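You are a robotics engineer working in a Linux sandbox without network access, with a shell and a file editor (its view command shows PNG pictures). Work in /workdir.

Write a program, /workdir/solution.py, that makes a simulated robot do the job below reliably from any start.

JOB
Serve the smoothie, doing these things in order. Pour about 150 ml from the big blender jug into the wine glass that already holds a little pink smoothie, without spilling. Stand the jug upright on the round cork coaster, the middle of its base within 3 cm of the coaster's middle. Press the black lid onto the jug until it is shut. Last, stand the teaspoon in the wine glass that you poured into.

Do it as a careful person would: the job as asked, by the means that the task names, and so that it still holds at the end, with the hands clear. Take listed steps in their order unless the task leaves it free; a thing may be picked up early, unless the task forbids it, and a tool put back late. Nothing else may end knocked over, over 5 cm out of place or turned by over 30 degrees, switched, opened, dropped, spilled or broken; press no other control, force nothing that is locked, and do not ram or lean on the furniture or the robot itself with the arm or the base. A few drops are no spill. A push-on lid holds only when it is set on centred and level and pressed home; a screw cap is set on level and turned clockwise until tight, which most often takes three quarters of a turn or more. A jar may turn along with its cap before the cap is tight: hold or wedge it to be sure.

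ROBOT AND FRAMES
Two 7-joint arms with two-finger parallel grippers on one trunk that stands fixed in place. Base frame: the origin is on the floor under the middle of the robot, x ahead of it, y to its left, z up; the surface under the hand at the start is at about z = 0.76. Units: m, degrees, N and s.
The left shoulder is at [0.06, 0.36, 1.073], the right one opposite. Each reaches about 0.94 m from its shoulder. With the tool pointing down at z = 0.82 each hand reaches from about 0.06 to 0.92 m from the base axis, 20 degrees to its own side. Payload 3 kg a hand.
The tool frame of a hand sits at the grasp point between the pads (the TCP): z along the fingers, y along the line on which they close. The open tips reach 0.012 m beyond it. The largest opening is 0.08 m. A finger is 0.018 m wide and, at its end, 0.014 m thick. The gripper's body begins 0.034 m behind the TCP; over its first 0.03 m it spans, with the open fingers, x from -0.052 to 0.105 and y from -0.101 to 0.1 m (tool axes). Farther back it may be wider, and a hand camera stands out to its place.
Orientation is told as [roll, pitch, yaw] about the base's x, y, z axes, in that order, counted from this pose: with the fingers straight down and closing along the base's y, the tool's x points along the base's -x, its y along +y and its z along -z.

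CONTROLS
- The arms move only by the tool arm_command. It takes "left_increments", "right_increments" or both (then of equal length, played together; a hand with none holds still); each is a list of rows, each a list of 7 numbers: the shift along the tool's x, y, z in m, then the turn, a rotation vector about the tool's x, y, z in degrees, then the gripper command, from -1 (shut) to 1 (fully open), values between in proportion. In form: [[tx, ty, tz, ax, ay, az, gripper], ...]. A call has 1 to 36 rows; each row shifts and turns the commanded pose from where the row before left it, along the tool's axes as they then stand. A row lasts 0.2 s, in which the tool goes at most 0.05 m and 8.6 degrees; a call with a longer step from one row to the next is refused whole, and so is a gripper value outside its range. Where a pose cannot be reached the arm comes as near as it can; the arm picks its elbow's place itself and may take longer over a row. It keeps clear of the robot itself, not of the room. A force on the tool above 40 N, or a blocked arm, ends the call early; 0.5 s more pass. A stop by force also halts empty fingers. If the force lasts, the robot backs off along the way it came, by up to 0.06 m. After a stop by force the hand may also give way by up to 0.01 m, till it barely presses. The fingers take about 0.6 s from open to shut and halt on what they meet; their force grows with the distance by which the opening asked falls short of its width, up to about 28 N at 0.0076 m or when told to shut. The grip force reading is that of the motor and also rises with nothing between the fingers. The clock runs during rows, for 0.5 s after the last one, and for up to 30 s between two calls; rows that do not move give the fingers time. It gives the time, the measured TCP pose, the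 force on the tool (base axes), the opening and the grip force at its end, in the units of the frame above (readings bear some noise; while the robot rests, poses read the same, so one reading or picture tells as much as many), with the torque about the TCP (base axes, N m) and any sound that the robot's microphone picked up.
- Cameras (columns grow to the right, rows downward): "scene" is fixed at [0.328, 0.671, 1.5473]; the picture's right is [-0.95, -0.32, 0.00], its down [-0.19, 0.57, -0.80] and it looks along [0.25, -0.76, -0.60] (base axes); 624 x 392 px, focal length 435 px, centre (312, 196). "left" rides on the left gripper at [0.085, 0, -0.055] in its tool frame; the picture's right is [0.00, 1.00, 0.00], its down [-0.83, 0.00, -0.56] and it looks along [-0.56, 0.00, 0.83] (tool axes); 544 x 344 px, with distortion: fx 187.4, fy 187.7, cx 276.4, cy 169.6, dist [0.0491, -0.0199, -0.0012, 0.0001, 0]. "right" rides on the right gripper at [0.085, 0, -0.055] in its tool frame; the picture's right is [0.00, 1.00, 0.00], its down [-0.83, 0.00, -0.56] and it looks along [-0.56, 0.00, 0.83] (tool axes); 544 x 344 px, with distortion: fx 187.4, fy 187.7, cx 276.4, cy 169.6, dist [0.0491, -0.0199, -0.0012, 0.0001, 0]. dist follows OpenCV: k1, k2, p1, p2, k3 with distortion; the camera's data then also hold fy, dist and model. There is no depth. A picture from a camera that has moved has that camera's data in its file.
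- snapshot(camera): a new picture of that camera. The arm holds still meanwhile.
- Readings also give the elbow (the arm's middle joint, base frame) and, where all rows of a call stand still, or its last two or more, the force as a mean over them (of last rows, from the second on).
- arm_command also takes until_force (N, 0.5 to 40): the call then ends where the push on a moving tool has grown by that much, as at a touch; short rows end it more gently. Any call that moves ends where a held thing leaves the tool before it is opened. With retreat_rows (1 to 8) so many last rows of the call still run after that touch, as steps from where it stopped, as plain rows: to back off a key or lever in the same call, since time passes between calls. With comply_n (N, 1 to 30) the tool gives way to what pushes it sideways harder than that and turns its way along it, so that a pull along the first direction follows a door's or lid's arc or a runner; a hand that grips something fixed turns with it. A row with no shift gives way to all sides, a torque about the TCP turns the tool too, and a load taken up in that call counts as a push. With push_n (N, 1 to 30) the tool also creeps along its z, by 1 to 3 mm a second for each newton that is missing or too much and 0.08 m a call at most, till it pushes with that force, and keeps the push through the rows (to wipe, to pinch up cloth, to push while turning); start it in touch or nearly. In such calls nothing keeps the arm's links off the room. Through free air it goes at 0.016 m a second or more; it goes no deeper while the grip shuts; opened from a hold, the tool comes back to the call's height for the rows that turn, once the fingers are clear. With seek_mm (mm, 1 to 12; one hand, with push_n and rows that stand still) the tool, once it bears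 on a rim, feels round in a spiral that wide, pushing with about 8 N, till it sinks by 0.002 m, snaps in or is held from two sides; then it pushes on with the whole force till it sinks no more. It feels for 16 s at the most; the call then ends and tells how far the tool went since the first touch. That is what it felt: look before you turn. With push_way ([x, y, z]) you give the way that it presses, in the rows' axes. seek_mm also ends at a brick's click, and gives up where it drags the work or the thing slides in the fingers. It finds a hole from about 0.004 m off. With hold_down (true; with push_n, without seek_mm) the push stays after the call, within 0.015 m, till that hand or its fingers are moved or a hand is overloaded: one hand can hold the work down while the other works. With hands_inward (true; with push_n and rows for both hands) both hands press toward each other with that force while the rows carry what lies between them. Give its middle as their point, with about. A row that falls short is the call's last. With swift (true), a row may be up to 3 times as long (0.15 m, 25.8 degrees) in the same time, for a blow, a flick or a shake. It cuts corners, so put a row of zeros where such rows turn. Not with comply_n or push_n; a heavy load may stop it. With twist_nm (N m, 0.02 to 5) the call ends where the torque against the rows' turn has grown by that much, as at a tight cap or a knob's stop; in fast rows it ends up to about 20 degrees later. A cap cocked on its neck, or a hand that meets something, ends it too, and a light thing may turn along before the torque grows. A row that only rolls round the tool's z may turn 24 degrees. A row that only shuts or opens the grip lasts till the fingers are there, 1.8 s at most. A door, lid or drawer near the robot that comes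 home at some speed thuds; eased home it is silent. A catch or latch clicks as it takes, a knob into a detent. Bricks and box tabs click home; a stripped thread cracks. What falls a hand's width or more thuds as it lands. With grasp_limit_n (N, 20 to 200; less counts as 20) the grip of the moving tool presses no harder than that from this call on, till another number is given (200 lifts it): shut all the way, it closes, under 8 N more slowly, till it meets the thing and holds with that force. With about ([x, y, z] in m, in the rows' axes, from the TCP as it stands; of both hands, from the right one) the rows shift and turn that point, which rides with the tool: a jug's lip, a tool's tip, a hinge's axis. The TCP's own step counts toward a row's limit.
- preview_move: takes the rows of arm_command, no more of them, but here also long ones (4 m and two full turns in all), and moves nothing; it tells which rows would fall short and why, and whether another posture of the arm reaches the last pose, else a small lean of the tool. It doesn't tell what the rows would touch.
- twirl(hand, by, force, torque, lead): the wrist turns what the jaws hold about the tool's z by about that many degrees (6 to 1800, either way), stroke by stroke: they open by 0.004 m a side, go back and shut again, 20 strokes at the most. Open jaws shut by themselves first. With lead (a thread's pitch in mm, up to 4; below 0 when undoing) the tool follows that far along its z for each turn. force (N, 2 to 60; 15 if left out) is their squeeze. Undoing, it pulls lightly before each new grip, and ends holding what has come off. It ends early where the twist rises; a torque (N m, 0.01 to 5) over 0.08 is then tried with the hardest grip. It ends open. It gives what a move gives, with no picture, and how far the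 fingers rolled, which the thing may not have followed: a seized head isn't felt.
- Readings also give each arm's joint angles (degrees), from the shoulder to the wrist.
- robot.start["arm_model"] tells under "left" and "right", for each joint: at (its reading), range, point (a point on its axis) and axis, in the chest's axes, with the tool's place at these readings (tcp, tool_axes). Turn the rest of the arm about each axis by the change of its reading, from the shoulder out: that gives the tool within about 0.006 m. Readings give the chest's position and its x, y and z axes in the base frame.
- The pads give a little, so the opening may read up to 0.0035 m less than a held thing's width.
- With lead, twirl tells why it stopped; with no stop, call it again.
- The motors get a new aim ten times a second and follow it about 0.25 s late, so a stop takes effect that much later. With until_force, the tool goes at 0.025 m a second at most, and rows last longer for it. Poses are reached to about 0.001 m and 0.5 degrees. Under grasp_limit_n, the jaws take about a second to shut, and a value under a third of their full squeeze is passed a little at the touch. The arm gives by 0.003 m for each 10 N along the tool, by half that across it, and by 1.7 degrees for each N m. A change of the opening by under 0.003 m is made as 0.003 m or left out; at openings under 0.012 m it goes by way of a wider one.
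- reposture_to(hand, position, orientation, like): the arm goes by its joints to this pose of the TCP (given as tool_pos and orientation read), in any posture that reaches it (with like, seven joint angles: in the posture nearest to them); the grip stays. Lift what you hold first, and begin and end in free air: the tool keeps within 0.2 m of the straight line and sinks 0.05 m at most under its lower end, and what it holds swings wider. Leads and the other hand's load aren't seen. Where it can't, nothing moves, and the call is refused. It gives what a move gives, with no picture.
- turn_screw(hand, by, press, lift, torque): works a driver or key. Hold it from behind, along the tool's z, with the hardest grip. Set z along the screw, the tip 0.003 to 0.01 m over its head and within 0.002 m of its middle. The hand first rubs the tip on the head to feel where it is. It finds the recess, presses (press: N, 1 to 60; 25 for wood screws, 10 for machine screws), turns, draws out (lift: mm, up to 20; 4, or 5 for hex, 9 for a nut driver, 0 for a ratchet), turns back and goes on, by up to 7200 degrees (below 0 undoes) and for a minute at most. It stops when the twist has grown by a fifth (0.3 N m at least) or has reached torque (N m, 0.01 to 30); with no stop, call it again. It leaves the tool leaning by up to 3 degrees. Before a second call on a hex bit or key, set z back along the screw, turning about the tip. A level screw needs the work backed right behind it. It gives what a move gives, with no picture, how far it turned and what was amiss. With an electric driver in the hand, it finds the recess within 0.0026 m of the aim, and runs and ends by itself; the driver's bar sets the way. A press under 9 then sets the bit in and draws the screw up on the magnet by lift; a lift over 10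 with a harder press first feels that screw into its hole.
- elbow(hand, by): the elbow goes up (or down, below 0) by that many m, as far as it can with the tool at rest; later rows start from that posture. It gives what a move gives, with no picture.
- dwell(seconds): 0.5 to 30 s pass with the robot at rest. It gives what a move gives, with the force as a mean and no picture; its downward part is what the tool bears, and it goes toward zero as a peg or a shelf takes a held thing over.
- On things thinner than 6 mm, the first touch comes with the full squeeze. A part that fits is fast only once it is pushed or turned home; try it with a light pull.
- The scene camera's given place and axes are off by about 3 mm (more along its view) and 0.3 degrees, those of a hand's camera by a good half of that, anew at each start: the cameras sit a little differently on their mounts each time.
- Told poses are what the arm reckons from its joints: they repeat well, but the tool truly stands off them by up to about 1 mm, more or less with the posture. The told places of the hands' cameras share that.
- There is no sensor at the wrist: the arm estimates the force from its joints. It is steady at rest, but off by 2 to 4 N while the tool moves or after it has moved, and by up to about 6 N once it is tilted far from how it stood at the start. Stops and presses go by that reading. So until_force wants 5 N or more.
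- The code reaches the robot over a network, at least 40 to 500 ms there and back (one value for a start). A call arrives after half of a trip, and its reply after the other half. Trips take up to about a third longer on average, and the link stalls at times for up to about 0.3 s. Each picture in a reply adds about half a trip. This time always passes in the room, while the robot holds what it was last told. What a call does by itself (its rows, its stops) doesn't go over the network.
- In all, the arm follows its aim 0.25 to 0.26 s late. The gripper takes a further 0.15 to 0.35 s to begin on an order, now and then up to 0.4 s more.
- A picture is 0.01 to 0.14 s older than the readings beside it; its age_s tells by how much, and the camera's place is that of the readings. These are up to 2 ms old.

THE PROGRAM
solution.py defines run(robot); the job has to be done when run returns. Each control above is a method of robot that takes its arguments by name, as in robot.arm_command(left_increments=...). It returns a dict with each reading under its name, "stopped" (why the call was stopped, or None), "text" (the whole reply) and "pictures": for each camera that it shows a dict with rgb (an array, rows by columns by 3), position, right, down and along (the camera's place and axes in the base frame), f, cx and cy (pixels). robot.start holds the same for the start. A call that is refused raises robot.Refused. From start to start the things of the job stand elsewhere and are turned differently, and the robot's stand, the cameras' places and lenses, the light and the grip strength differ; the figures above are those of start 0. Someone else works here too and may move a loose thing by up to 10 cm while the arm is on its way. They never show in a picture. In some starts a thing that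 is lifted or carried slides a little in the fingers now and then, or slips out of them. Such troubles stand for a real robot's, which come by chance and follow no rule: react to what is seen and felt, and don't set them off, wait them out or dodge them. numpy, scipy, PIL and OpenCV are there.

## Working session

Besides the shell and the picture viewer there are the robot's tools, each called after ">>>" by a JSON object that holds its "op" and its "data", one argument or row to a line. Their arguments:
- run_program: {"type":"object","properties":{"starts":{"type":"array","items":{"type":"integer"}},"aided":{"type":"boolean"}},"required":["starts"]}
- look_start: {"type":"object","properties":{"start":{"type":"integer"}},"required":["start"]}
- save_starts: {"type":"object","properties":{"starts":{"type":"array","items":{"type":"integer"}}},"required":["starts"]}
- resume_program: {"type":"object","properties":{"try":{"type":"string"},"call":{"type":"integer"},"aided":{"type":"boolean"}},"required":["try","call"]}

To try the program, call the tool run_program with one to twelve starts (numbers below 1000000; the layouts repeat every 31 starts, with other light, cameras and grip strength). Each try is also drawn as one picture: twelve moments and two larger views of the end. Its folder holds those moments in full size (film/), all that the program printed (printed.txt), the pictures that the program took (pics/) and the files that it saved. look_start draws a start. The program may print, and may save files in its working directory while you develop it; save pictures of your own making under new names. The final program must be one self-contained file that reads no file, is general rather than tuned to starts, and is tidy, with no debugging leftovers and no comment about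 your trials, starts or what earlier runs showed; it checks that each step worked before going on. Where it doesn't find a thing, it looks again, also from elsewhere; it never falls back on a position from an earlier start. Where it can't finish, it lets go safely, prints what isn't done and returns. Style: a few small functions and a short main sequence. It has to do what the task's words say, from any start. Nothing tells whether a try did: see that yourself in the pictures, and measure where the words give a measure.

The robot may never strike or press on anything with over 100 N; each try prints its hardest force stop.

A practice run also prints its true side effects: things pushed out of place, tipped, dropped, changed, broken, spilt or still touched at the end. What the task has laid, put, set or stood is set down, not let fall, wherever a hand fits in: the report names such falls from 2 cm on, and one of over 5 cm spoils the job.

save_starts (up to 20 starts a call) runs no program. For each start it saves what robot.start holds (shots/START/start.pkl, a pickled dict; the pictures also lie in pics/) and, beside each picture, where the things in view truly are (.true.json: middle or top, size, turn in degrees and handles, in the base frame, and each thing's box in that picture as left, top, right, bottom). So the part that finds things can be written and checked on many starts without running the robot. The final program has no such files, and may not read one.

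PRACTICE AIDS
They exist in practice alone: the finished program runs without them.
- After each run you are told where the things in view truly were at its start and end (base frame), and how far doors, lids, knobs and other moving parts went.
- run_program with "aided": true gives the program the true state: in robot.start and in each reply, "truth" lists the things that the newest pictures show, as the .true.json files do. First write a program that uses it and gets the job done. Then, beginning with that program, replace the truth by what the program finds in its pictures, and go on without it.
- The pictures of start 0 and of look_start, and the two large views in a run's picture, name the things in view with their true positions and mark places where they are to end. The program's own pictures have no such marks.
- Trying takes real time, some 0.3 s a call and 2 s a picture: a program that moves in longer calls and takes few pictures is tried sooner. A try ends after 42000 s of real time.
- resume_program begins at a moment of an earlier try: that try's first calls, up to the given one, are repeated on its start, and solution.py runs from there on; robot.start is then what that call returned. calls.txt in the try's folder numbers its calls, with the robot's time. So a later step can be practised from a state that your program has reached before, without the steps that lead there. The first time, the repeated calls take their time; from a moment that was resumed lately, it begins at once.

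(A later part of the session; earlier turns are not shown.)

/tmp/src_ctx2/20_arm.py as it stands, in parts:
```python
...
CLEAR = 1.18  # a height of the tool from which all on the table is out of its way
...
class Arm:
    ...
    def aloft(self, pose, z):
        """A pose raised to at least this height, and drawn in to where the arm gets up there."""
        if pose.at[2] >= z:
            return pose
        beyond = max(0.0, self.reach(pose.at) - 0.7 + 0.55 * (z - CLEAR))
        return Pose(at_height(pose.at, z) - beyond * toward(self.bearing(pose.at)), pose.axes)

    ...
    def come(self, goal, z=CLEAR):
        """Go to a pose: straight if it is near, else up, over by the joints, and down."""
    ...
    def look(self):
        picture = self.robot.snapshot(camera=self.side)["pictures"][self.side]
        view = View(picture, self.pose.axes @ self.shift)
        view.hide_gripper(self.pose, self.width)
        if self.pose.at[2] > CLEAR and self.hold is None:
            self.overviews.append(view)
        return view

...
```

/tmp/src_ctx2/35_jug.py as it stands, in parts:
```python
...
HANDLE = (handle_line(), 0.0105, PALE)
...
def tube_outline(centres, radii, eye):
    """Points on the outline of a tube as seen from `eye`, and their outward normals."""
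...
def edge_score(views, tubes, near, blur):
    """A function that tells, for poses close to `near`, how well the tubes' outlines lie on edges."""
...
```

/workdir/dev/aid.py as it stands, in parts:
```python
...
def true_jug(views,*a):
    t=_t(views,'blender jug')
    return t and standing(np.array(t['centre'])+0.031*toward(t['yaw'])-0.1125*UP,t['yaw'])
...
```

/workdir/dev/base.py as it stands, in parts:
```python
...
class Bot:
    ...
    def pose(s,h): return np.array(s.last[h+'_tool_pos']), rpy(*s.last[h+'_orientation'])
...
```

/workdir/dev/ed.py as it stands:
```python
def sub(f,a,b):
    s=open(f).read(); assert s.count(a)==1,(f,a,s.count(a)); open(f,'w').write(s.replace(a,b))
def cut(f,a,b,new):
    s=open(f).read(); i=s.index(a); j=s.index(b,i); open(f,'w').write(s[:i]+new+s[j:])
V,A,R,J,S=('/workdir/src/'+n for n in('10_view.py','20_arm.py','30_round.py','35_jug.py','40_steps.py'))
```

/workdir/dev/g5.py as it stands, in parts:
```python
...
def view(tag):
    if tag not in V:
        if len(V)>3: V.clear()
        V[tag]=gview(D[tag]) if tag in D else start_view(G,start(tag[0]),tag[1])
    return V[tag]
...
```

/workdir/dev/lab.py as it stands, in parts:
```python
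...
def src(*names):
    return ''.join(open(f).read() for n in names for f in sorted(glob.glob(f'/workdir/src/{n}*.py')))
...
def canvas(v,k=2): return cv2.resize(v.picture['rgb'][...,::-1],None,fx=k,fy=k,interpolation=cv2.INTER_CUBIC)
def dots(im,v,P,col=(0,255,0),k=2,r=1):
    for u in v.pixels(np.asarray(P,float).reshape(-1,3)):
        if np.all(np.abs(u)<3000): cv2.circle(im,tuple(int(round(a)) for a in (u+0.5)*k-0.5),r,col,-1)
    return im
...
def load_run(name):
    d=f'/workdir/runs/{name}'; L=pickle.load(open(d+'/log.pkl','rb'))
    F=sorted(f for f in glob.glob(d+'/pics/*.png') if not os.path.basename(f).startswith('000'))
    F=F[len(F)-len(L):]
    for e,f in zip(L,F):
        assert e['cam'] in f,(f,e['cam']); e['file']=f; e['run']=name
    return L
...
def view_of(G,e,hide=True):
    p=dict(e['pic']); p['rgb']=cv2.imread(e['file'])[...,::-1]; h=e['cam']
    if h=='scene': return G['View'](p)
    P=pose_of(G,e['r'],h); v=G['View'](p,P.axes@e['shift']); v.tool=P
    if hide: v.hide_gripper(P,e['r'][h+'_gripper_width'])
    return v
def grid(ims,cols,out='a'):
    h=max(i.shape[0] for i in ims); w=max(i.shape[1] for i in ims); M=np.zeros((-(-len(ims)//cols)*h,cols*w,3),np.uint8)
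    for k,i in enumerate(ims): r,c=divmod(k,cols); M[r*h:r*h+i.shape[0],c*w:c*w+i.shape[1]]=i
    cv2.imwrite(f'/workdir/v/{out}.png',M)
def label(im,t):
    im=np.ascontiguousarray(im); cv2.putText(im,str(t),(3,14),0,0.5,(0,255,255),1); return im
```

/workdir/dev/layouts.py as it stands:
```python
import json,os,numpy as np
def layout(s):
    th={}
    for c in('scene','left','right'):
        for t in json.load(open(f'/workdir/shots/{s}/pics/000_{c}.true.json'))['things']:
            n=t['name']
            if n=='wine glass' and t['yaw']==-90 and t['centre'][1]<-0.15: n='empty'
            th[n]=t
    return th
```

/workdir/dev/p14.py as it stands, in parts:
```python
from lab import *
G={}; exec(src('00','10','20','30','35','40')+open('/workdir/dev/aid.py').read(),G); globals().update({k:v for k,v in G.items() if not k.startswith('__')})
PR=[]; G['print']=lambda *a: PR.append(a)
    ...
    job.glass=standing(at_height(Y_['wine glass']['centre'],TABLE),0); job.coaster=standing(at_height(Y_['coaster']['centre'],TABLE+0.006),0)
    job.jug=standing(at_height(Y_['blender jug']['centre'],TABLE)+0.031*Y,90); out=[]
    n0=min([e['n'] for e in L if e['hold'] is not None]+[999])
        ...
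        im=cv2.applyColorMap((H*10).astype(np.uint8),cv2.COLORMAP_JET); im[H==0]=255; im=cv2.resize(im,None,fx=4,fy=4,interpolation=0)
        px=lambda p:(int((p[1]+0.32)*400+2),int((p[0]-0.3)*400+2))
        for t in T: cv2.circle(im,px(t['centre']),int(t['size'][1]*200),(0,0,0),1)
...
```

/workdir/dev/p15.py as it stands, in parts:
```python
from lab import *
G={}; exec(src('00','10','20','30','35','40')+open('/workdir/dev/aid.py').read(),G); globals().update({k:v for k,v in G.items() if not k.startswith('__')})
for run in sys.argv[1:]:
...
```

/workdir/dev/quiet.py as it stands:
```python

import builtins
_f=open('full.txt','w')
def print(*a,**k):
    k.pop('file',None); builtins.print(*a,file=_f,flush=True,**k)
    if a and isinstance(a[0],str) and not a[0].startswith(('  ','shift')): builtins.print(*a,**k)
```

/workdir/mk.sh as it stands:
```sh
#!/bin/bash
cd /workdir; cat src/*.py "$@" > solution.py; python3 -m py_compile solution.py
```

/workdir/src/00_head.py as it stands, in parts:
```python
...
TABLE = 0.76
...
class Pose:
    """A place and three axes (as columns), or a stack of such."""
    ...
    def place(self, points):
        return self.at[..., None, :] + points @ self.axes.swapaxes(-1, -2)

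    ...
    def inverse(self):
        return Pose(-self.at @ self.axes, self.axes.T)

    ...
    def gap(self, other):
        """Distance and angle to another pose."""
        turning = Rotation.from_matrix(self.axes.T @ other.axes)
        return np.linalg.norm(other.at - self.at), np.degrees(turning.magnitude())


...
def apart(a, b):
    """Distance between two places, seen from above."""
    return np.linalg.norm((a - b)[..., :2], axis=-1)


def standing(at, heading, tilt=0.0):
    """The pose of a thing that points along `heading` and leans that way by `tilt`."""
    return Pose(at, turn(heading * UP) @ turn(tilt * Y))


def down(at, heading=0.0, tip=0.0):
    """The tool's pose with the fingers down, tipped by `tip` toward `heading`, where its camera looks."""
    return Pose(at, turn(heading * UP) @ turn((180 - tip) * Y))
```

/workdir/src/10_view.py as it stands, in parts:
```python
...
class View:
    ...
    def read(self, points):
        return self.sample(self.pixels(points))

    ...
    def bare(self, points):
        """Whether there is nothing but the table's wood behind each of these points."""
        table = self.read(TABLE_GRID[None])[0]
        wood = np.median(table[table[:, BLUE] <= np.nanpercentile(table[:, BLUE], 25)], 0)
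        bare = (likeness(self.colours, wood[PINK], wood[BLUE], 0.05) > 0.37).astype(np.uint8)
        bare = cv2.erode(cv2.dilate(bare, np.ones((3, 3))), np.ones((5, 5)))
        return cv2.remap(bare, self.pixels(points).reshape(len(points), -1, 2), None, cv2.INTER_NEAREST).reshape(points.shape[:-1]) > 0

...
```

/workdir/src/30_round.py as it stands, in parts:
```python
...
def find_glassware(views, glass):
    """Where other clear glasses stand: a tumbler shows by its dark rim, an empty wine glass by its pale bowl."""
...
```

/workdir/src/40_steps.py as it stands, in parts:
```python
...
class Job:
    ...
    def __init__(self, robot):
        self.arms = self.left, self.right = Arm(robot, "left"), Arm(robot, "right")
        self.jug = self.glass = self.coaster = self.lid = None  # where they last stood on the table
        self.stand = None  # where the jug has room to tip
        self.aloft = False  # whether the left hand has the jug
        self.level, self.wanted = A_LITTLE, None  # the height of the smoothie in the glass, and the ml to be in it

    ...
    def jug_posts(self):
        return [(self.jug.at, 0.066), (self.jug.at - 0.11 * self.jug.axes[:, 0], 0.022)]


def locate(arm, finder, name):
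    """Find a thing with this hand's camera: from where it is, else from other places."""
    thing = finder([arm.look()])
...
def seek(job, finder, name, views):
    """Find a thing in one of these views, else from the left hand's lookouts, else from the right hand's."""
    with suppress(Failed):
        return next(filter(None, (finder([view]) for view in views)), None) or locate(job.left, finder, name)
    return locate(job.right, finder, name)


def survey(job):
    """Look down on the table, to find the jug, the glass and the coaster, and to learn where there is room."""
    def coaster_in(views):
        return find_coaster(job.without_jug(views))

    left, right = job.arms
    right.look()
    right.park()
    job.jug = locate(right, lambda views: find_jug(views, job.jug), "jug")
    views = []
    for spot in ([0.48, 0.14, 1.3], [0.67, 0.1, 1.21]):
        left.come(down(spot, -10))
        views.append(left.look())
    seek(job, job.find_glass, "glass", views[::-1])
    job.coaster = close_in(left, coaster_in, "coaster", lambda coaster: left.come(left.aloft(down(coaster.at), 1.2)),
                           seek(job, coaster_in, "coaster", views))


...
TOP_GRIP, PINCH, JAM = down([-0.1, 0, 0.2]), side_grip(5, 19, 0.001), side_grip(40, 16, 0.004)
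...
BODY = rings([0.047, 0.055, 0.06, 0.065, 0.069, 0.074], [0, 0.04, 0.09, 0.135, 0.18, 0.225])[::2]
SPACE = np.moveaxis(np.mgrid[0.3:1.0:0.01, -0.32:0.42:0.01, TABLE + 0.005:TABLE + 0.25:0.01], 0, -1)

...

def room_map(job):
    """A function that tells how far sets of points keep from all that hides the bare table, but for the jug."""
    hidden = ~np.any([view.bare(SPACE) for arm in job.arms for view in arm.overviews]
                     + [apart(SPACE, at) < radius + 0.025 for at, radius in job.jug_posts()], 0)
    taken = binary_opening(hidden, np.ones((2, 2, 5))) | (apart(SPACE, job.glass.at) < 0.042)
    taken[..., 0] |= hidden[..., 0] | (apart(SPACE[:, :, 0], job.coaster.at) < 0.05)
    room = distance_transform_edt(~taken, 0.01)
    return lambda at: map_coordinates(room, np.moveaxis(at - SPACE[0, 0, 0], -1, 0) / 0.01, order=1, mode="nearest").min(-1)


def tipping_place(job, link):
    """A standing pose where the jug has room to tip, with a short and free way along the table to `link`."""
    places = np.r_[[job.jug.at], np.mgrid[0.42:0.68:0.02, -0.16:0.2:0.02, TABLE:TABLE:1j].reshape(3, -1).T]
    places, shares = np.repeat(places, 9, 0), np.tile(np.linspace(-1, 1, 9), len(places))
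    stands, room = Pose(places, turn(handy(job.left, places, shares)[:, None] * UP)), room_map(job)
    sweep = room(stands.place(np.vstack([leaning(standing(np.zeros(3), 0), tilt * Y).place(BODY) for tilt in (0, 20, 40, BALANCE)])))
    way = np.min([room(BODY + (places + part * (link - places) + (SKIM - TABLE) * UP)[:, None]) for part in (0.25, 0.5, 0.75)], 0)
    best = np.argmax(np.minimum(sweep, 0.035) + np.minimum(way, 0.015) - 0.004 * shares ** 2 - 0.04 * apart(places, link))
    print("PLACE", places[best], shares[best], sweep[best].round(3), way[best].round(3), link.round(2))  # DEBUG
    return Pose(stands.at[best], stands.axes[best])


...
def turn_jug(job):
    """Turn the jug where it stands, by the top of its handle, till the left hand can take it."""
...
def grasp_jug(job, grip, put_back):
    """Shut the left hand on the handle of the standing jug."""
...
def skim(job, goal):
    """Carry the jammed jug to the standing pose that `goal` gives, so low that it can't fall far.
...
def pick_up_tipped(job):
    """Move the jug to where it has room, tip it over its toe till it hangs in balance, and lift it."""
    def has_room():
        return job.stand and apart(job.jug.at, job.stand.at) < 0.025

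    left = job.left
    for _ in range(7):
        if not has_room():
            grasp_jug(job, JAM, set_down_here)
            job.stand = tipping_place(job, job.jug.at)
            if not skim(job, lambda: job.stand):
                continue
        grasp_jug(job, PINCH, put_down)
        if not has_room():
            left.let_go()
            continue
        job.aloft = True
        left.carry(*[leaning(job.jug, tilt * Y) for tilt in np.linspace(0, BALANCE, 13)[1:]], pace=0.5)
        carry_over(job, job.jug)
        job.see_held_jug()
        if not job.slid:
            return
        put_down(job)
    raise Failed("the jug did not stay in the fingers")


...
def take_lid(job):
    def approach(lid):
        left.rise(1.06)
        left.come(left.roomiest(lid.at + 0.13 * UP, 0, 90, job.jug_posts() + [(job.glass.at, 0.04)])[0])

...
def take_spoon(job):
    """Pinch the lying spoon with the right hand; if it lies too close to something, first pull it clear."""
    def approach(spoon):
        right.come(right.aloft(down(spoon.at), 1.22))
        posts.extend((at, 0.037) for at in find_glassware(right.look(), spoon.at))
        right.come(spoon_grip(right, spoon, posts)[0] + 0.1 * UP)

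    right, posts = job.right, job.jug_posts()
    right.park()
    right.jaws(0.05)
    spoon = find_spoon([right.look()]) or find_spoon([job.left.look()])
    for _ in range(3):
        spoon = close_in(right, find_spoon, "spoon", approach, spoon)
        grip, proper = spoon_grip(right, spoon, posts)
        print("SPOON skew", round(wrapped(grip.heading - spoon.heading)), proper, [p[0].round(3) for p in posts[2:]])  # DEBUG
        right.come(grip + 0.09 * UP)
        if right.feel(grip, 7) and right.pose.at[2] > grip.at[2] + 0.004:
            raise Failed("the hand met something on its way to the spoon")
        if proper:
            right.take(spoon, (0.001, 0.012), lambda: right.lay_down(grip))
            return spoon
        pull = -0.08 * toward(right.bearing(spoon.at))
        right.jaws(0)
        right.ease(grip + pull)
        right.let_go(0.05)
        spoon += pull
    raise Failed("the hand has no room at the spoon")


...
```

```bash
cd /workdir; python3 - <<'E'
import sys; sys.path.insert(0,'/workdir/dev')
from ed import *
cut(S,'def room_map','def tipping_place','''def room_map(job):
    """A function that tells how far sets of points keep from all that stands on the table, but for the jug.

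    Whatever hides the bare wood in every view counts as a thing; clear and flat things are added.
    """
    def within(posts, margin):
        return np.any([apart(SPACE, at) < radius + margin for at, radius in posts], 0)

    coaster = within([(job.coaster.at, 0.05)], 0.005)
    hidden = ~(np.any([view.bare(SPACE) for arm in job.arms for view in arm.overviews], 0)
               | within(job.jug_posts(), 0.025) | coaster)
    taken = binary_opening(hidden, np.ones((2, 2, 5))) | within(job.glass_posts(), 0.003)
    taken[..., 0] |= (hidden | coaster)[..., 0]
    room = distance_transform_edt(~taken, 0.01)
    return lambda at: map_coordinates(room, np.moveaxis(at - SPACE[0, 0, 0], -1, 0) / 0.01, order=1).min(-1)


''')
sub(S,'np.mgrid[0.3:1.0:0.01, -0.32:0.42:0.01, TABLE + 0.005:TABLE + 0.25:0.01]','np.mgrid[0.25:1.0:0.01, -0.45:0.42:0.01, TABLE:TABLE + 0.27:0.01]')
sub(S,'''        return [(self.jug.at, 0.066), (self.jug.at - 0.11 * self.jug.axes[:, 0], 0.022)]
''','''        return [(self.jug.at, 0.066), (self.jug.at - 0.11 * self.jug.axes[:, 0], 0.022)]

    def glass_posts(self):
        return [(at, 0.038) for at in (self.glass.at, *self.glassware)]
''')
sub(S,'''        self.stand = None  # where the jug has room to tip
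''','''        self.glassware = []  # the places of the other clear glasses
        self.stand = None  # where the jug has room to tip
''')
sub(S,'''    seek(job, job.find_glass, "glass", views[::-1])
''','''    job.glassware = find_glassware(right.overviews[:2], seek(job, job.find_glass, "glass", views[::-1]))
''')
sub(S,'job.jug_posts() + [(job.glass.at, 0.04)])','job.jug_posts() + job.glass_posts())')
sub(S,'''        right.come(right.aloft(down(spoon.at), 1.22))
        posts.extend((at, 0.037) for at in find_glassware(right.look(), spoon.at))
        right.come(spoon_grip''','''        right.come(spoon_grip''')
sub(S,'right, posts = job.right, job.jug_posts()','right, posts = job.right, job.jug_posts() + job.glass_posts()')
sub(A,'if self.pose.at[2] > CLEAR and self.hold is None:','if self.pose.at[2] > 1.04 and self.hold is None:')
s=open('/workdir/dev/p14.py').read()
s=s.replace("; out=[]","; out=[]; job.glassware=find_glassware([view_of(G,e) for e in L[:9] if e['cam']=='right'][:2],job.glass)")
s=s.replace("(p[1]+0.32)","(p[1]+0.45)").replace("(p[0]-0.3)","(p[0]-0.25)").replace("(H*10)","(H*9)")
open('/workdir/dev/p14.py','w').write(s)
E
time OMP_NUM_THREADS=1 python3 dev/p14.py 039_start33 041_start42 041_start45 040_start50 042_start52 040_start59 041_start60 045_start65 042_start70 042_start72 042_start77 045_start92
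```

```text
039_start33 2 
    8 (0.58 0.08  -28) d0.12 room 0.037/0.052 true 0.045 coaster way 0.085 blender lid 
    36 (0.56 0.10  -29) d0.14 room 0.039/0.024 true 0.043 coaster way 0.062 blender lid
041_start42 11 
    9 (0.58 0.16  -41) d0.10 room 0.032/0.051 true 0.042 wine glass way 0.057 blender lid 
    31 (0.58 0.16  -41) d0.14 room 0.034/0.025 true 0.042 wine glass way 0.057 blender lid
041_start45 14 
    8 (0.52 0.00  -50) d0.15 room 0.038/0.065 true 0.035 wine glass way 0.056 shot glass of chia seeds 
    31 (0.52 0.06  -33) d0.15 room 0.044/0.025 true 0.041 coaster way 0.052 wine glass
040_start50 19 
    9 (0.50 -0.10  -65) d0.15 room 0.035/0.085 true 0.036 wine glass way 0.072 shot glass of chia seeds 
    31 (0.48 -0.06  -58) d0.15 room 0.038/0.017 true 0.040 wine glass way 0.077 blender lid
042_start52 21 
    9 (0.54 0.02  -41) d0.11 room 0.039/0.063 true 0.041 shot glass of chia seeds way 0.092 shot glass of chia seeds 
    31 (0.52 0.08  -29) d0.14 room 0.036/0.025 true 0.031 coaster way 0.061 blender lid
040_start59 28 
    9 (0.56 0.08  -27) d0.10 room 0.040/0.054 true 0.040 wine glass way 0.081 blender lid 
    29 (0.50 0.10  -24) d0.13 room 0.036/0.024 true 0.037 coaster way 0.062 blender lid
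041_start60 29 
    9 (0.54 0.08  -31) d0.08 room 0.036/0.054 true 0.040 shot glass of chia seeds way 0.087 blender lid 
    29 (0.52 0.10  -26) d0.14 room 0.039/0.025 true 0.041 coaster way 0.064 blender lid
045_start65 3 
    9 (0.58 0.04  -54) d0.04 room 0.036/0.052 true 0.034 shot glass of chia seeds way 0.123 blender lid 
    26 (0.54 0.08  -31) d0.13 room 0.038/0.025 true 0.038 coaster way 0.079 blender lid
042_start70 8 
    7 (0.56 -0.04  -76) d0.05 room 0.032/0.051 true 0.033 wine glass way 0.069 wine glass 
    30 (0.56 -0.04  -76) d0.13 room 0.032/0.024 true 0.033 wine glass way 0.056 blender lid
042_start72 10 
    8 (0.50 -0.16  -74) d0.07 room 0.036/0.078 true 0.068 wine glass way 0.090 wine glass 
    31 (0.50 -0.06  -53) d0.15 room 0.045/0.025 true 0.042 wine glass way 0.032 blender lid
042_start77 15 
    8 (0.44 -0.16  -68) d0.04 room 0.046/0.025 true 0.049 teaspoon way 0.164 wine glass 
    30 (0.48 0.02  -43) d0.14 room 0.036/0.024 true 0.036 coaster way 0.042 wine glass
045_start92 30 
    9 (0.58 0.04  -60) d0.10 room 0.038/0.049 true 0.036 wine glass way 0.063 wine glass 
    26 (0.54 0.10  -40) d0.14 room 0.040/0.025 true 0.039 wine glass way 0.060 blender lid
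real	0m44.903s
user	0m34.377s
sys	0m11.482s
```

View /workdir/v/a.png

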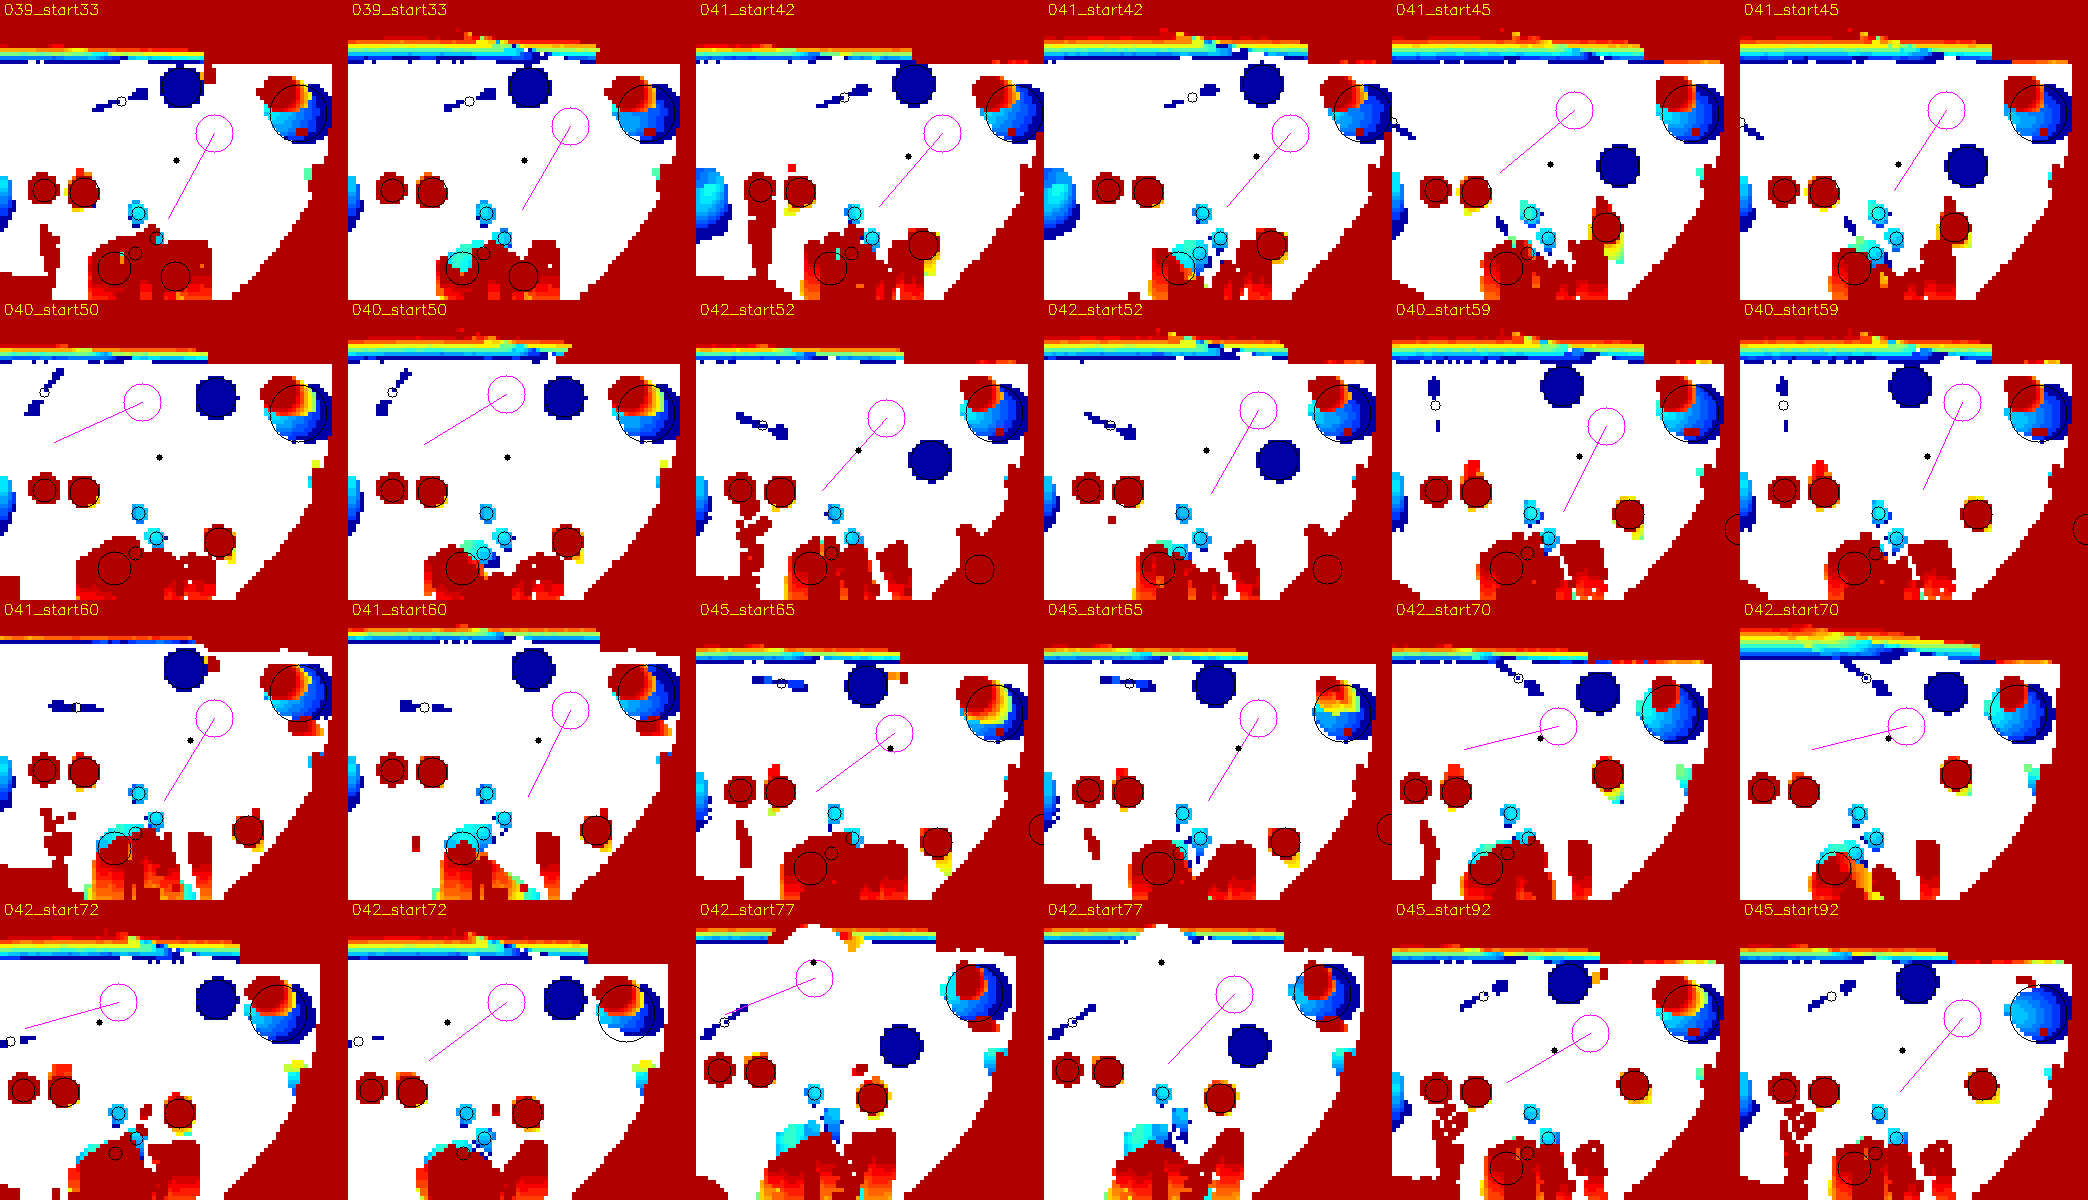

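```bash
cd /workdir; python3 - <<'E'
import sys; sys.path.insert(0,'/workdir/dev')
from ed import *
sub(S,'/ 0.01, order=1).min(-1)','/ 0.01, order=1, mode="nearest").min(-1)')
cut(S,'    def has_room():','        grasp_jug(job, PINCH','''    def has_room():
        distance, angle = job.jug.gap(job.stand)
        return distance < 0.015 and angle < 7

    left = job.left
    turn_jug(job)
    job.stand = job.stand or tipping_place(job, job.jug.at)
    for _ in range(7):
        if not has_room():
            grasp_jug(job, JAM, set_down_here)
            if not skim(job, lambda: job.stand):
                continue
''')
E
./mk.sh dev/log.py dev/quiet.py
```

```text
(no output)
```

>>> {"op": "run_program", "data": {
  "starts": [65,70],
  "aided": true
}}

```text
start 65: the program ran to its end; ended at 580 s after 252 calls; force stops 0; side effects: none; picture: runs/050_start65/film.png
truly, at the start (base frame, m): blender jug middle [0.616, 0.0, 0.873], turned 90.0 degrees; wine glass middle [0.851, 0.148, 0.86], turned 106.0 degrees; coaster middle [0.458, -0.027, 0.763], turned -82.0 degrees; teaspoon middle [0.453, -0.242, 0.767], turned 81.0 degrees; wine glass middle [0.725, -0.245, 0.86], turned -90.0 degrees; tall glass middle [0.72, -0.345, 0.835], turned -90.0 degrees
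truly, at the end (base frame, m): blender jug middle [0.438, -0.006, 0.879], turned -43.0 degrees; wine glass middle [0.851, 0.148, 0.86], turned 106.0 degrees; coaster middle [0.46, -0.028, 0.763], turned -82.0 degrees; teaspoon middle [0.838, 0.153, 0.922], turned -12.0 degrees
GLASSWARE 0.29 0.91 [ 0.722 -0.344  0.76 ] [ 0.726 -0.244  0.76 ]
PLACE [0.58 0.1  0.76] 0.25 0.041 0.074 [0.62 0.03 0.76]
DOWN lean [-1. -0.  0.] gap -0.0002
POUR tilt 57.8 missing 150 miss [-1.  5. -4.]
POUR tilt 61.6 missing 148 miss [-0.  3. -6.]
POUR tilt 64.9 missing 100 miss [ 1.  3. -7.]
POUR tilt 68.3 missing 32 miss [-0.  3. -7.]
POUR tilt 69.3 missing 19 miss [-2.  1. -6.]
POUR tilt 71.1 missing 9 miss [-1.  2. -2.]
PLACE [0.5  0.1  0.76] 0.0 0.036 0.024 [ 0.46 -0.03  0.77]
DOWN lean [-0. 54.  0.] gap 0.0016
DOWN lean [-0. -0.  0.] gap 0.0022
JUG OFF COASTER [ 0.0029 -0.003   0.    ]
LID hold [-0.0016  0.0004  0.0351]
LID sunk 0.0108 [ 0.0014 -0.0015 -0.0127] snap
SPOON skew 5 True [array([0.852, 0.149, 0.76 ]), array([ 0.722, -0.344,  0.76 ]), array([ 0.726, -0.244,  0.76 ])]
REFUSED 236 reposture_to it found no way there; nothing moved 
The smoothie is served.

start 70: the program ran to its end; ended at 552 s after 256 calls; force stops 0; side effects: none; picture: runs/050_start70/film.png
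truly, at the start (base frame, m): blender jug middle [0.591, -0.114, 0.873], turned 90.0 degrees; wine glass middle [0.681, 0.086, 0.86], turned 106.0 degrees; coaster middle [0.476, 0.061, 0.763], turned 4.0 degrees; teaspoon middle [0.44, -0.14, 0.767], turned 54.0 degrees; wine glass middle [0.725, -0.295, 0.86], turned -90.0 degrees
truly, at the end (base frame, m): blender jug middle [0.449, 0.075, 0.879], turned -28.0 degrees; wine glass middle [0.681, 0.086, 0.86], turned 106.0 degrees; coaster middle [0.476, 0.061, 0.763], turned 5.0 degrees; teaspoon middle [0.44, -0.14, 0.767], turned 54.0 degrees
GLASSWARE 0.50 0.90 [ 0.718 -0.396  0.76 ] [ 0.726 -0.296  0.76 ]
PLACE [ 0.56 -0.04  0.76] -1.0 0.032 0.051 [ 0.6  -0.08  0.76]
DOWN lean [ 0. -1.  0.] gap 0.0014
POUR tilt 59.8 missing 150 miss [-1. -1. -1.]
POUR tilt 63.6 missing 99 miss [ 1.  2. -5.]
POUR tilt 66.3 missing 31 miss [ 7. 13. -7.]
POUR tilt 67.4 missing 16 miss [ 7. 11. -5.]
POUR tilt 69.0 missing 5 miss [ 3.  5. -3.]
PLACE [ 0.56   -0.0424  0.76  ] -1.0 0.033 0.024 [0.48 0.06 0.77]
DOWN lean [ 3. 55. -0.] gap 0.0029
DOWN lean [ 1. -1.  0.] gap 0.0024
Trouble: the jug was never seen twice in one place.
Trouble: the jug was never seen twice in one place.
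Trouble: the jug was never seen twice in one place.
Trouble: the jug was never seen twice in one place.
Not done: standing the jug on the coaster; pressing the lid on; standing the spoon in the glass.
```

```bash
cd /workdir; cat dev/show.sh; grep -n "DOWN" runs/050_start70/full.txt; W=230 dev/show.sh 050_start70 165 215
```

```text
#!/bin/bash
# show.sh run [from] [to]: compact log
awk -v a=${2:-0} -v b=${3:-9999} '{ if ($0 ~ /^ +[0-9]+ +[0-9.]+ /) n=$1; if (n+0>=a && n+0<=b) print }' /workdir/runs/$1/full.txt | sed -E 's/>go>command//; s/>command//; s/([a-z_]+>)+([a-z_]+>[a-z_]+) /\2 /; s/, / /g; s/STOP stopped in row/STOP/' | cut -c1-${W:-175}
63:DOWN lean [ 0. -1.  0.] gap 0.0014
142:DOWN lean [ 3. 55. -0.] gap 0.0029
188:DOWN lean [ 1. -1.  0.] gap 0.0024
  165 312.0 lower_over>carry l 1 p [0.3681 0.1126 0.9243] q [46 34 22 126 -63 121 34] F [-2.7 -6.3 -13.5] w 0.0383 21.4  
  166 313.5 set_down>feel l 12 p [0.3681 0.1125 0.9106] q [46 36 22 125 -63 120 36] F [-3.2 -5.8 -12.4] w 0.0383 21.7 STOP 5 (left hand): the force on the tool changed by as much 
DOWN lean [ 1. -1.  0.] gap 0.0024
  167 314.3 set_down>carry l 1 p [0.3686 0.1131 0.9104] q [46 36 22 125 -63 120 35] F [-4.3 -5.0 -6.3] w 0.0383 21.8  
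  168 316.4 let_go>jaws l 1 p [0.3684 0.113 0.9104] q [46 36 22 125 -63 120 35] F [-3.9 -5.3 3.3] w 0.0604 0.1  
  169 317.8 set_down>let_go l 4 p [0.3333 0.0534 0.899] q [52 42 23 115 -59 125 34] F [-4.2 -4.8 2.0] w 0.0604 0.0  
  170 318.6 set_down>let_go l 1 p [0.3336 0.0537 0.9006] q [52 42 23 115 -59 125 35] F [-4.3 -5.2 2.0] w 0.0604 0.0  
      find_coaster fit 0.11 NO [ 0.35  -0.093  0.766] 0
  172 320.9 come>rise l 7 p [0.3334 0.0536 1.1807] q [49 7 28 121 -66 133 3] F [-4.3 -5.3 1.6] w 0.0604 0.0  
  173 323.8 come>swing l 0 p [0.4005 0.4796 1.2199] q [-18 -36 -1 131 0 85 -39] F [-0.9 0.0 -1.0] w 0.0604 0.0  
  174 324.8 come>rise r 2 p [0.368 -0.1745 1.1803] q [16 -47 7 148 21 66 -50] F [0.9 0.0 -1.1] w 0.0657 0.0  
  175 328.7 come>swing r 0 p [0.3898 0.1099 1.1803] q [55 2 0 100 0 78 84] F [0.4 0.9 -0.1] w 0.0657 0.0  
  176 333.8 ease>feel r 23 p [0.3898 0.1099 1.0653] q [54 5 1 114 0 62 84] F [0.5 0.6 -0.4] w 0.0657 0.1  
      find_jug fit 0.57  [0.478 0.058 0.766] -201
  178 336.2 come>rise r 3 p [0.3893 0.1092 1.1802] q [53 2 2 100 0 78 84] F [-0.3 0.9 -0.4] w 0.0657 0.1  
  179 341.8 come>swing r 0 p [0.5714 0.0215 1.1801] q [35 14 2 84 0 82 -122] F [-0.1 0.9 0.3] w 0.0657 0.1  
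  180 347.1 ease>feel r 23 p [0.5712 0.0222 1.0651] q [34 16 3 98 -1 66 -121] F [-0.5 1.9 0.0] w 0.0657 0.1  
      find_jug fit 0.47  [0.478 0.059 0.766] -219
  182 352.4 ease>feel r 18 p [0.555 -0.0042 1.0648] q [35 11 1 106 0 64 -105] F [0.8 2.1 -0.2] w 0.0657 0.1  
      find_jug fit 0.53  [0.478 0.059 0.766] -28
  184 354.5 come>rise r 3 p [0.5549 -0.0052 1.1813] q [34 8 2 92 0 80 -105] F [1.1 1.8 -1.1] w 0.0657 0.0  
  185 359.7 come>swing r 0 p [0.39 0.107 1.1803] q [47 1 8 101 0 78 83] F [0.3 0.7 -1.5] w 0.0657 0.1  
  186 364.8 ease>feel r 23 p [0.3897 0.1066 1.0649] q [46 4 8 114 -1 62 84] F [0.7 1.6 -0.7] w 0.0657 0.1  
      find_jug fit 0.56  [0.479 0.059 0.766] -203
  188 367.0 come>rise r 3 p [0.39 0.1068 1.1807] q [46 2 9 100 0 78 84] F [0.2 1.4 -1.9] w 0.0657 0.1  
  189 372.6 come>swing r 0 p [0.5713 0.0206 1.1799] q [34 14 3 84 -1 82 -120] F [-0.2 1.8 -0.1] w 0.0657 0.0  
  190 377.7 ease>feel r 23 p [0.5712 0.0204 1.0651] q [33 16 4 98 -1 66 -120] F [0.2 1.7 0.6] w 0.0657 0.1  
      find_jug fit 0.49  [0.478 0.059 0.766] -29
Trouble: the jug was never seen twice in one place.
  192 380.1 let_go>jaws r 1 p [0.5712 0.0205 1.0654] q [33 16 4 98 -1 66 -120] F [0.1 1.8 0.5] w 0.0597 0.1  
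  193 381.4 free_hands>let_go r 4 p [0.5713 0.0207 1.1357] q [33 14 4 90 -1 76 -120] F [0.3 0.7 -0.1] w 0.0597 0.0  
  194 382.4 come>rise r 2 p [0.571 0.0204 1.1788] q [33 14 5 84 -1 82 -120] F [1.1 0.9 -1.4] w 0.0597 0.1  
  195 385.1 come>swing r 0 p [0.3995 -0.4805 1.2201] q [-18 -36 -1 131 -1 85 -39] F [0.9 0.9 0.3] w 0.0597 0.0  
  196 387.9 come>swing r 0 p [0.5715 0.0208 1.1799] q [34 14 3 84 -1 82 -120] F [1.3 -0.1 -0.9] w 0.0597 0.1  
  197 393.0 ease>feel r 23 p [0.5709 0.0206 1.0648] q [33 16 4 98 -1 66 -120] F [-0.5 1.4 -0.1] w 0.0597 0.1  
      find_jug fit 0.42  [0.478 0.059 0.766] -219
  199 398.1 ease>feel r 17 p [0.5558 -0.0038 1.0671] q [33 11 3 105 0 64 -105] F [1.0 1.7 0.6] w 0.0597 0.0  
      find_jug fit 0.51  [0.478 0.059 0.766] -29
  201 400.3 come>rise r 3 p [0.5554 -0.0041 1.1799] q [32 9 4 91 0 80 -105] F [1.0 1.0 -1.2] w 0.0597 0.0  
  202 405.4 come>swing r 0 p [0.3905 0.1073 1.1799] q [46 2 9 100 0 78 83] F [1.5 -0.1 -0.3] w 0.0597 0.1  
  203 410.6 ease>feel r 23 p [0.3906 0.1075 1.0651] q [46 5 10 114 -1 62 84] F [-0.4 1.5 1.8] w 0.0597 0.0  
      find_jug fit 0.55  [0.478 0.06  0.766] -203
  205 412.9 come>rise r 3 p [0.3903 0.1064 1.1804] q [45 2 10 100 0 78 83] F [1.3 2.0 -0.2] w 0.0597 0.1  
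  206 418.5 come>swing r 0 p [0.5706 0.0206 1.1798] q [34 14 3 84 -1 82 -120] F [0.5 -0.2 -0.9] w 0.0597 0.0  
  207 423.6 ease>feel r 23 p [0.5712 0.021 1.0677] q [33 16 4 98 -1 66 -120] F [1.0 1.1 0.5] w 0.0597 0.1  
      find_jug fit 0.45  [0.478 0.059 0.766] -219
  209 428.7 ease>feel r 17 p [0.5551 -0.0035 1.0655] q [33 11 2 105 0 64 -105] F [0.2 1.2 -0.4] w 0.0597 0.1  
      find_jug fit 0.52  [0.478 0.06  0.766] -29
Trouble: the jug was never seen twice in one place.
  211 430.5 let_go>jaws r 1 p [0.5552 -0.0035 1.0658] q [33 11 2 105 0 64 -105] F [0.4 1.1 -0.5] w 0.0597 0.1  
  212 431.9 free_hands>let_go r 4 p [0.5549 -0.003 1.1359] q [33 9 3 98 0 73 -105] F [0.7 0.5 -0.6] w 0.0597 0.0  
  213 433.0 come>rise r 2 p [0.5546 -0.0036 1.1797] q [33 9 3 92 0 80 -105] F [0.9 1.0 -0.9] w 0.0597 0.0  
  214 435.3 come>swing r 0 p [0.3998 -0.4805 1.22] q [-18 -36 -1 131 0 85 -39] F [-0.4 1.3 -0.3] w 0.0597 0.0  
  215 437.7 come>swing r 0 p [0.5553 -0.0038 1.1801] q [34 9 2 91 0 80 -105] F [1.2 1.3 -0.2] w 0.0597 0.2  
```

View /workdir/runs/050_start70/film.png

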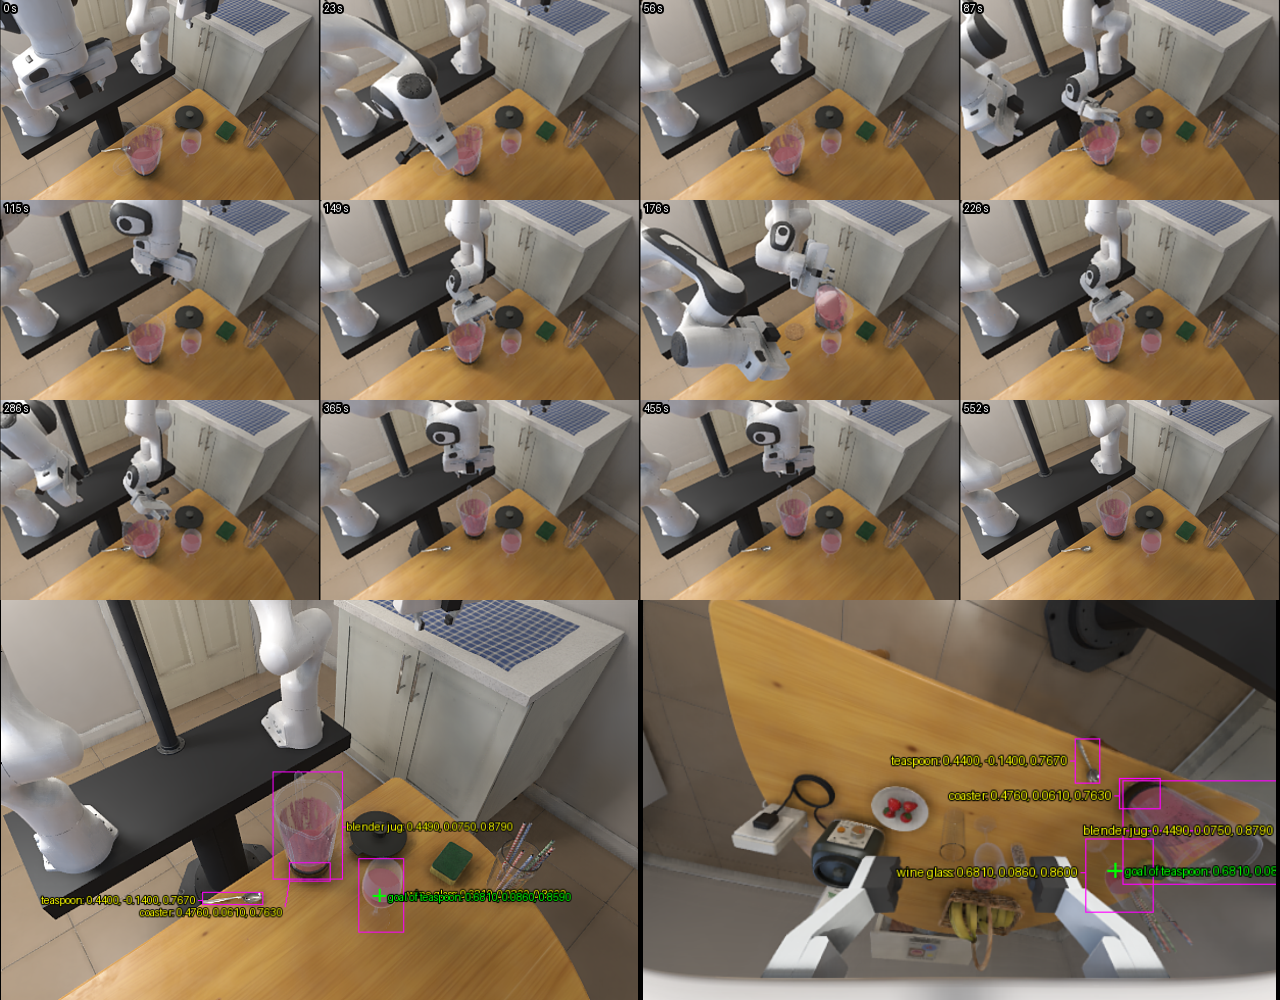

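```bash
cd /workdir; cat > dev/p16.py <<'E'
from lab import *
G={}; exec(src('00','10','20','30','35','40')+open('/workdir/dev/aid.py').read(),G); globals().update({k:v for k,v in G.items() if not k.startswith('__')})
L=load_run(sys.argv[1]); ims=[]
for e in L:
    if e['n'] in eval(sys.argv[2]):
        v=view_of(G,e); J=true_jug([v]); im=canvas(v,2)
        for h,c in ((J.heading,(0,255,0)),(160,(0,0,255))):
            j=standing(J.at,h); dots(im,v,j.place(tube_outline(HANDLE[0],HANDLE[1],j.inverse().place(v.eye[None])[0])[0]),c,2,1)
        f=[edge_score([v],[HANDLE],standing(J.at,h),0.002)(Pose(J.at[None],standing(J.at,h).axes[None]))[0] for h in range(-180,180,6)]
        print(e['n'],np.round(f,1)); ims.append(label(im,e['n']))
grid(ims,2)
E
OMP_NUM_THREADS=1 python3 dev/p16.py 050_start70 177,181,183,171
```

```text
171 [-0.2 -0.2  0.1  0.4  0.4 -0.  -0.   0.1  0.  -0.2 -0.1  0.3  0.  -0.3 -0.1  0.1 -0.   0.1  0.5  0.1 -0.4 -0.2 -0.2 -0.1  0.1  0.5  0.3  0.4  0.4  0.2  0.2  0.2  0.2  0.2  0.1 -0.  -0.3 -0.4 -0.1
 -0.2 -0.1  0.2 -0.1  0.1 -0.1 -0.2 -0.1  0.  -0.1 -0.   0.   0.1  0.1  0.2  0.2  0.1  0.  -0.  -0.  -0. ]
177 [-0.1  0.1  0.1  0.1  0.3  0.1 -0.  -0.1 -0.  -0.   0.   0.1  0.   0.  -0.1 -0.2 -0.   0.1  0.1 -0.   0.1 -0.1  0.   0.   0.1  0.1 -0.3  0.   0.1  0.1 -0.   0.   0.2 -0.  -0.1 -0.1 -0.1 -0.1  0.1
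  0.   0.2  0.   0.  -0.   0.   0.   0.1  0.1 -0.1  0.2  0.1  0.  -0.  -0.4 -0.  -0.   0.5 -0.  -0.1 -0.2]
181 [-0.1 -0.1 -0.3 -0.1 -0.1 -0.3 -0.   0.1 -0.1  0.   0.1 -0.1 -0.   0.1  0.  -0.1  0.   0.1  0.   0.   0.1  0.1  0.1 -0.1  0.1  0.  -0.1 -0.  -0.2  0.1  0.   0.  -0.  -0.1  0.   0.2  0.2 -0.1 -0.2
 -0.   0.   0.   0.1 -0.   0.1  0.   0.   0.   0.1  0.2 -0.   0.  -0.1  0.1  0.2  0.1 -0.1 -0.3 -0.1 -0. ]
183 [ 0.2  0.   0.1 -0.  -0.3 -0.2 -0.2  0.   0.1  0.1  0.   0.1 -0.1 -0.2  0.1  0.3  0.  -0.1 -0.1  0.   0.  -0.2 -0.2 -0.1  0.3  0.3  0.1 -0.2  0.1  0.1 -0.1  0.   0.   0.1  0.   0.1  0.1 -0.   0.
 -0.  -0.1 -0.1 -0.2 -0.1 -0.  -0.   0.  -0.1 -0.1  0.   0.1  0.   0.1 -0.1 -0.2  0.   0.2 -0.1 -0.   0.1]
```

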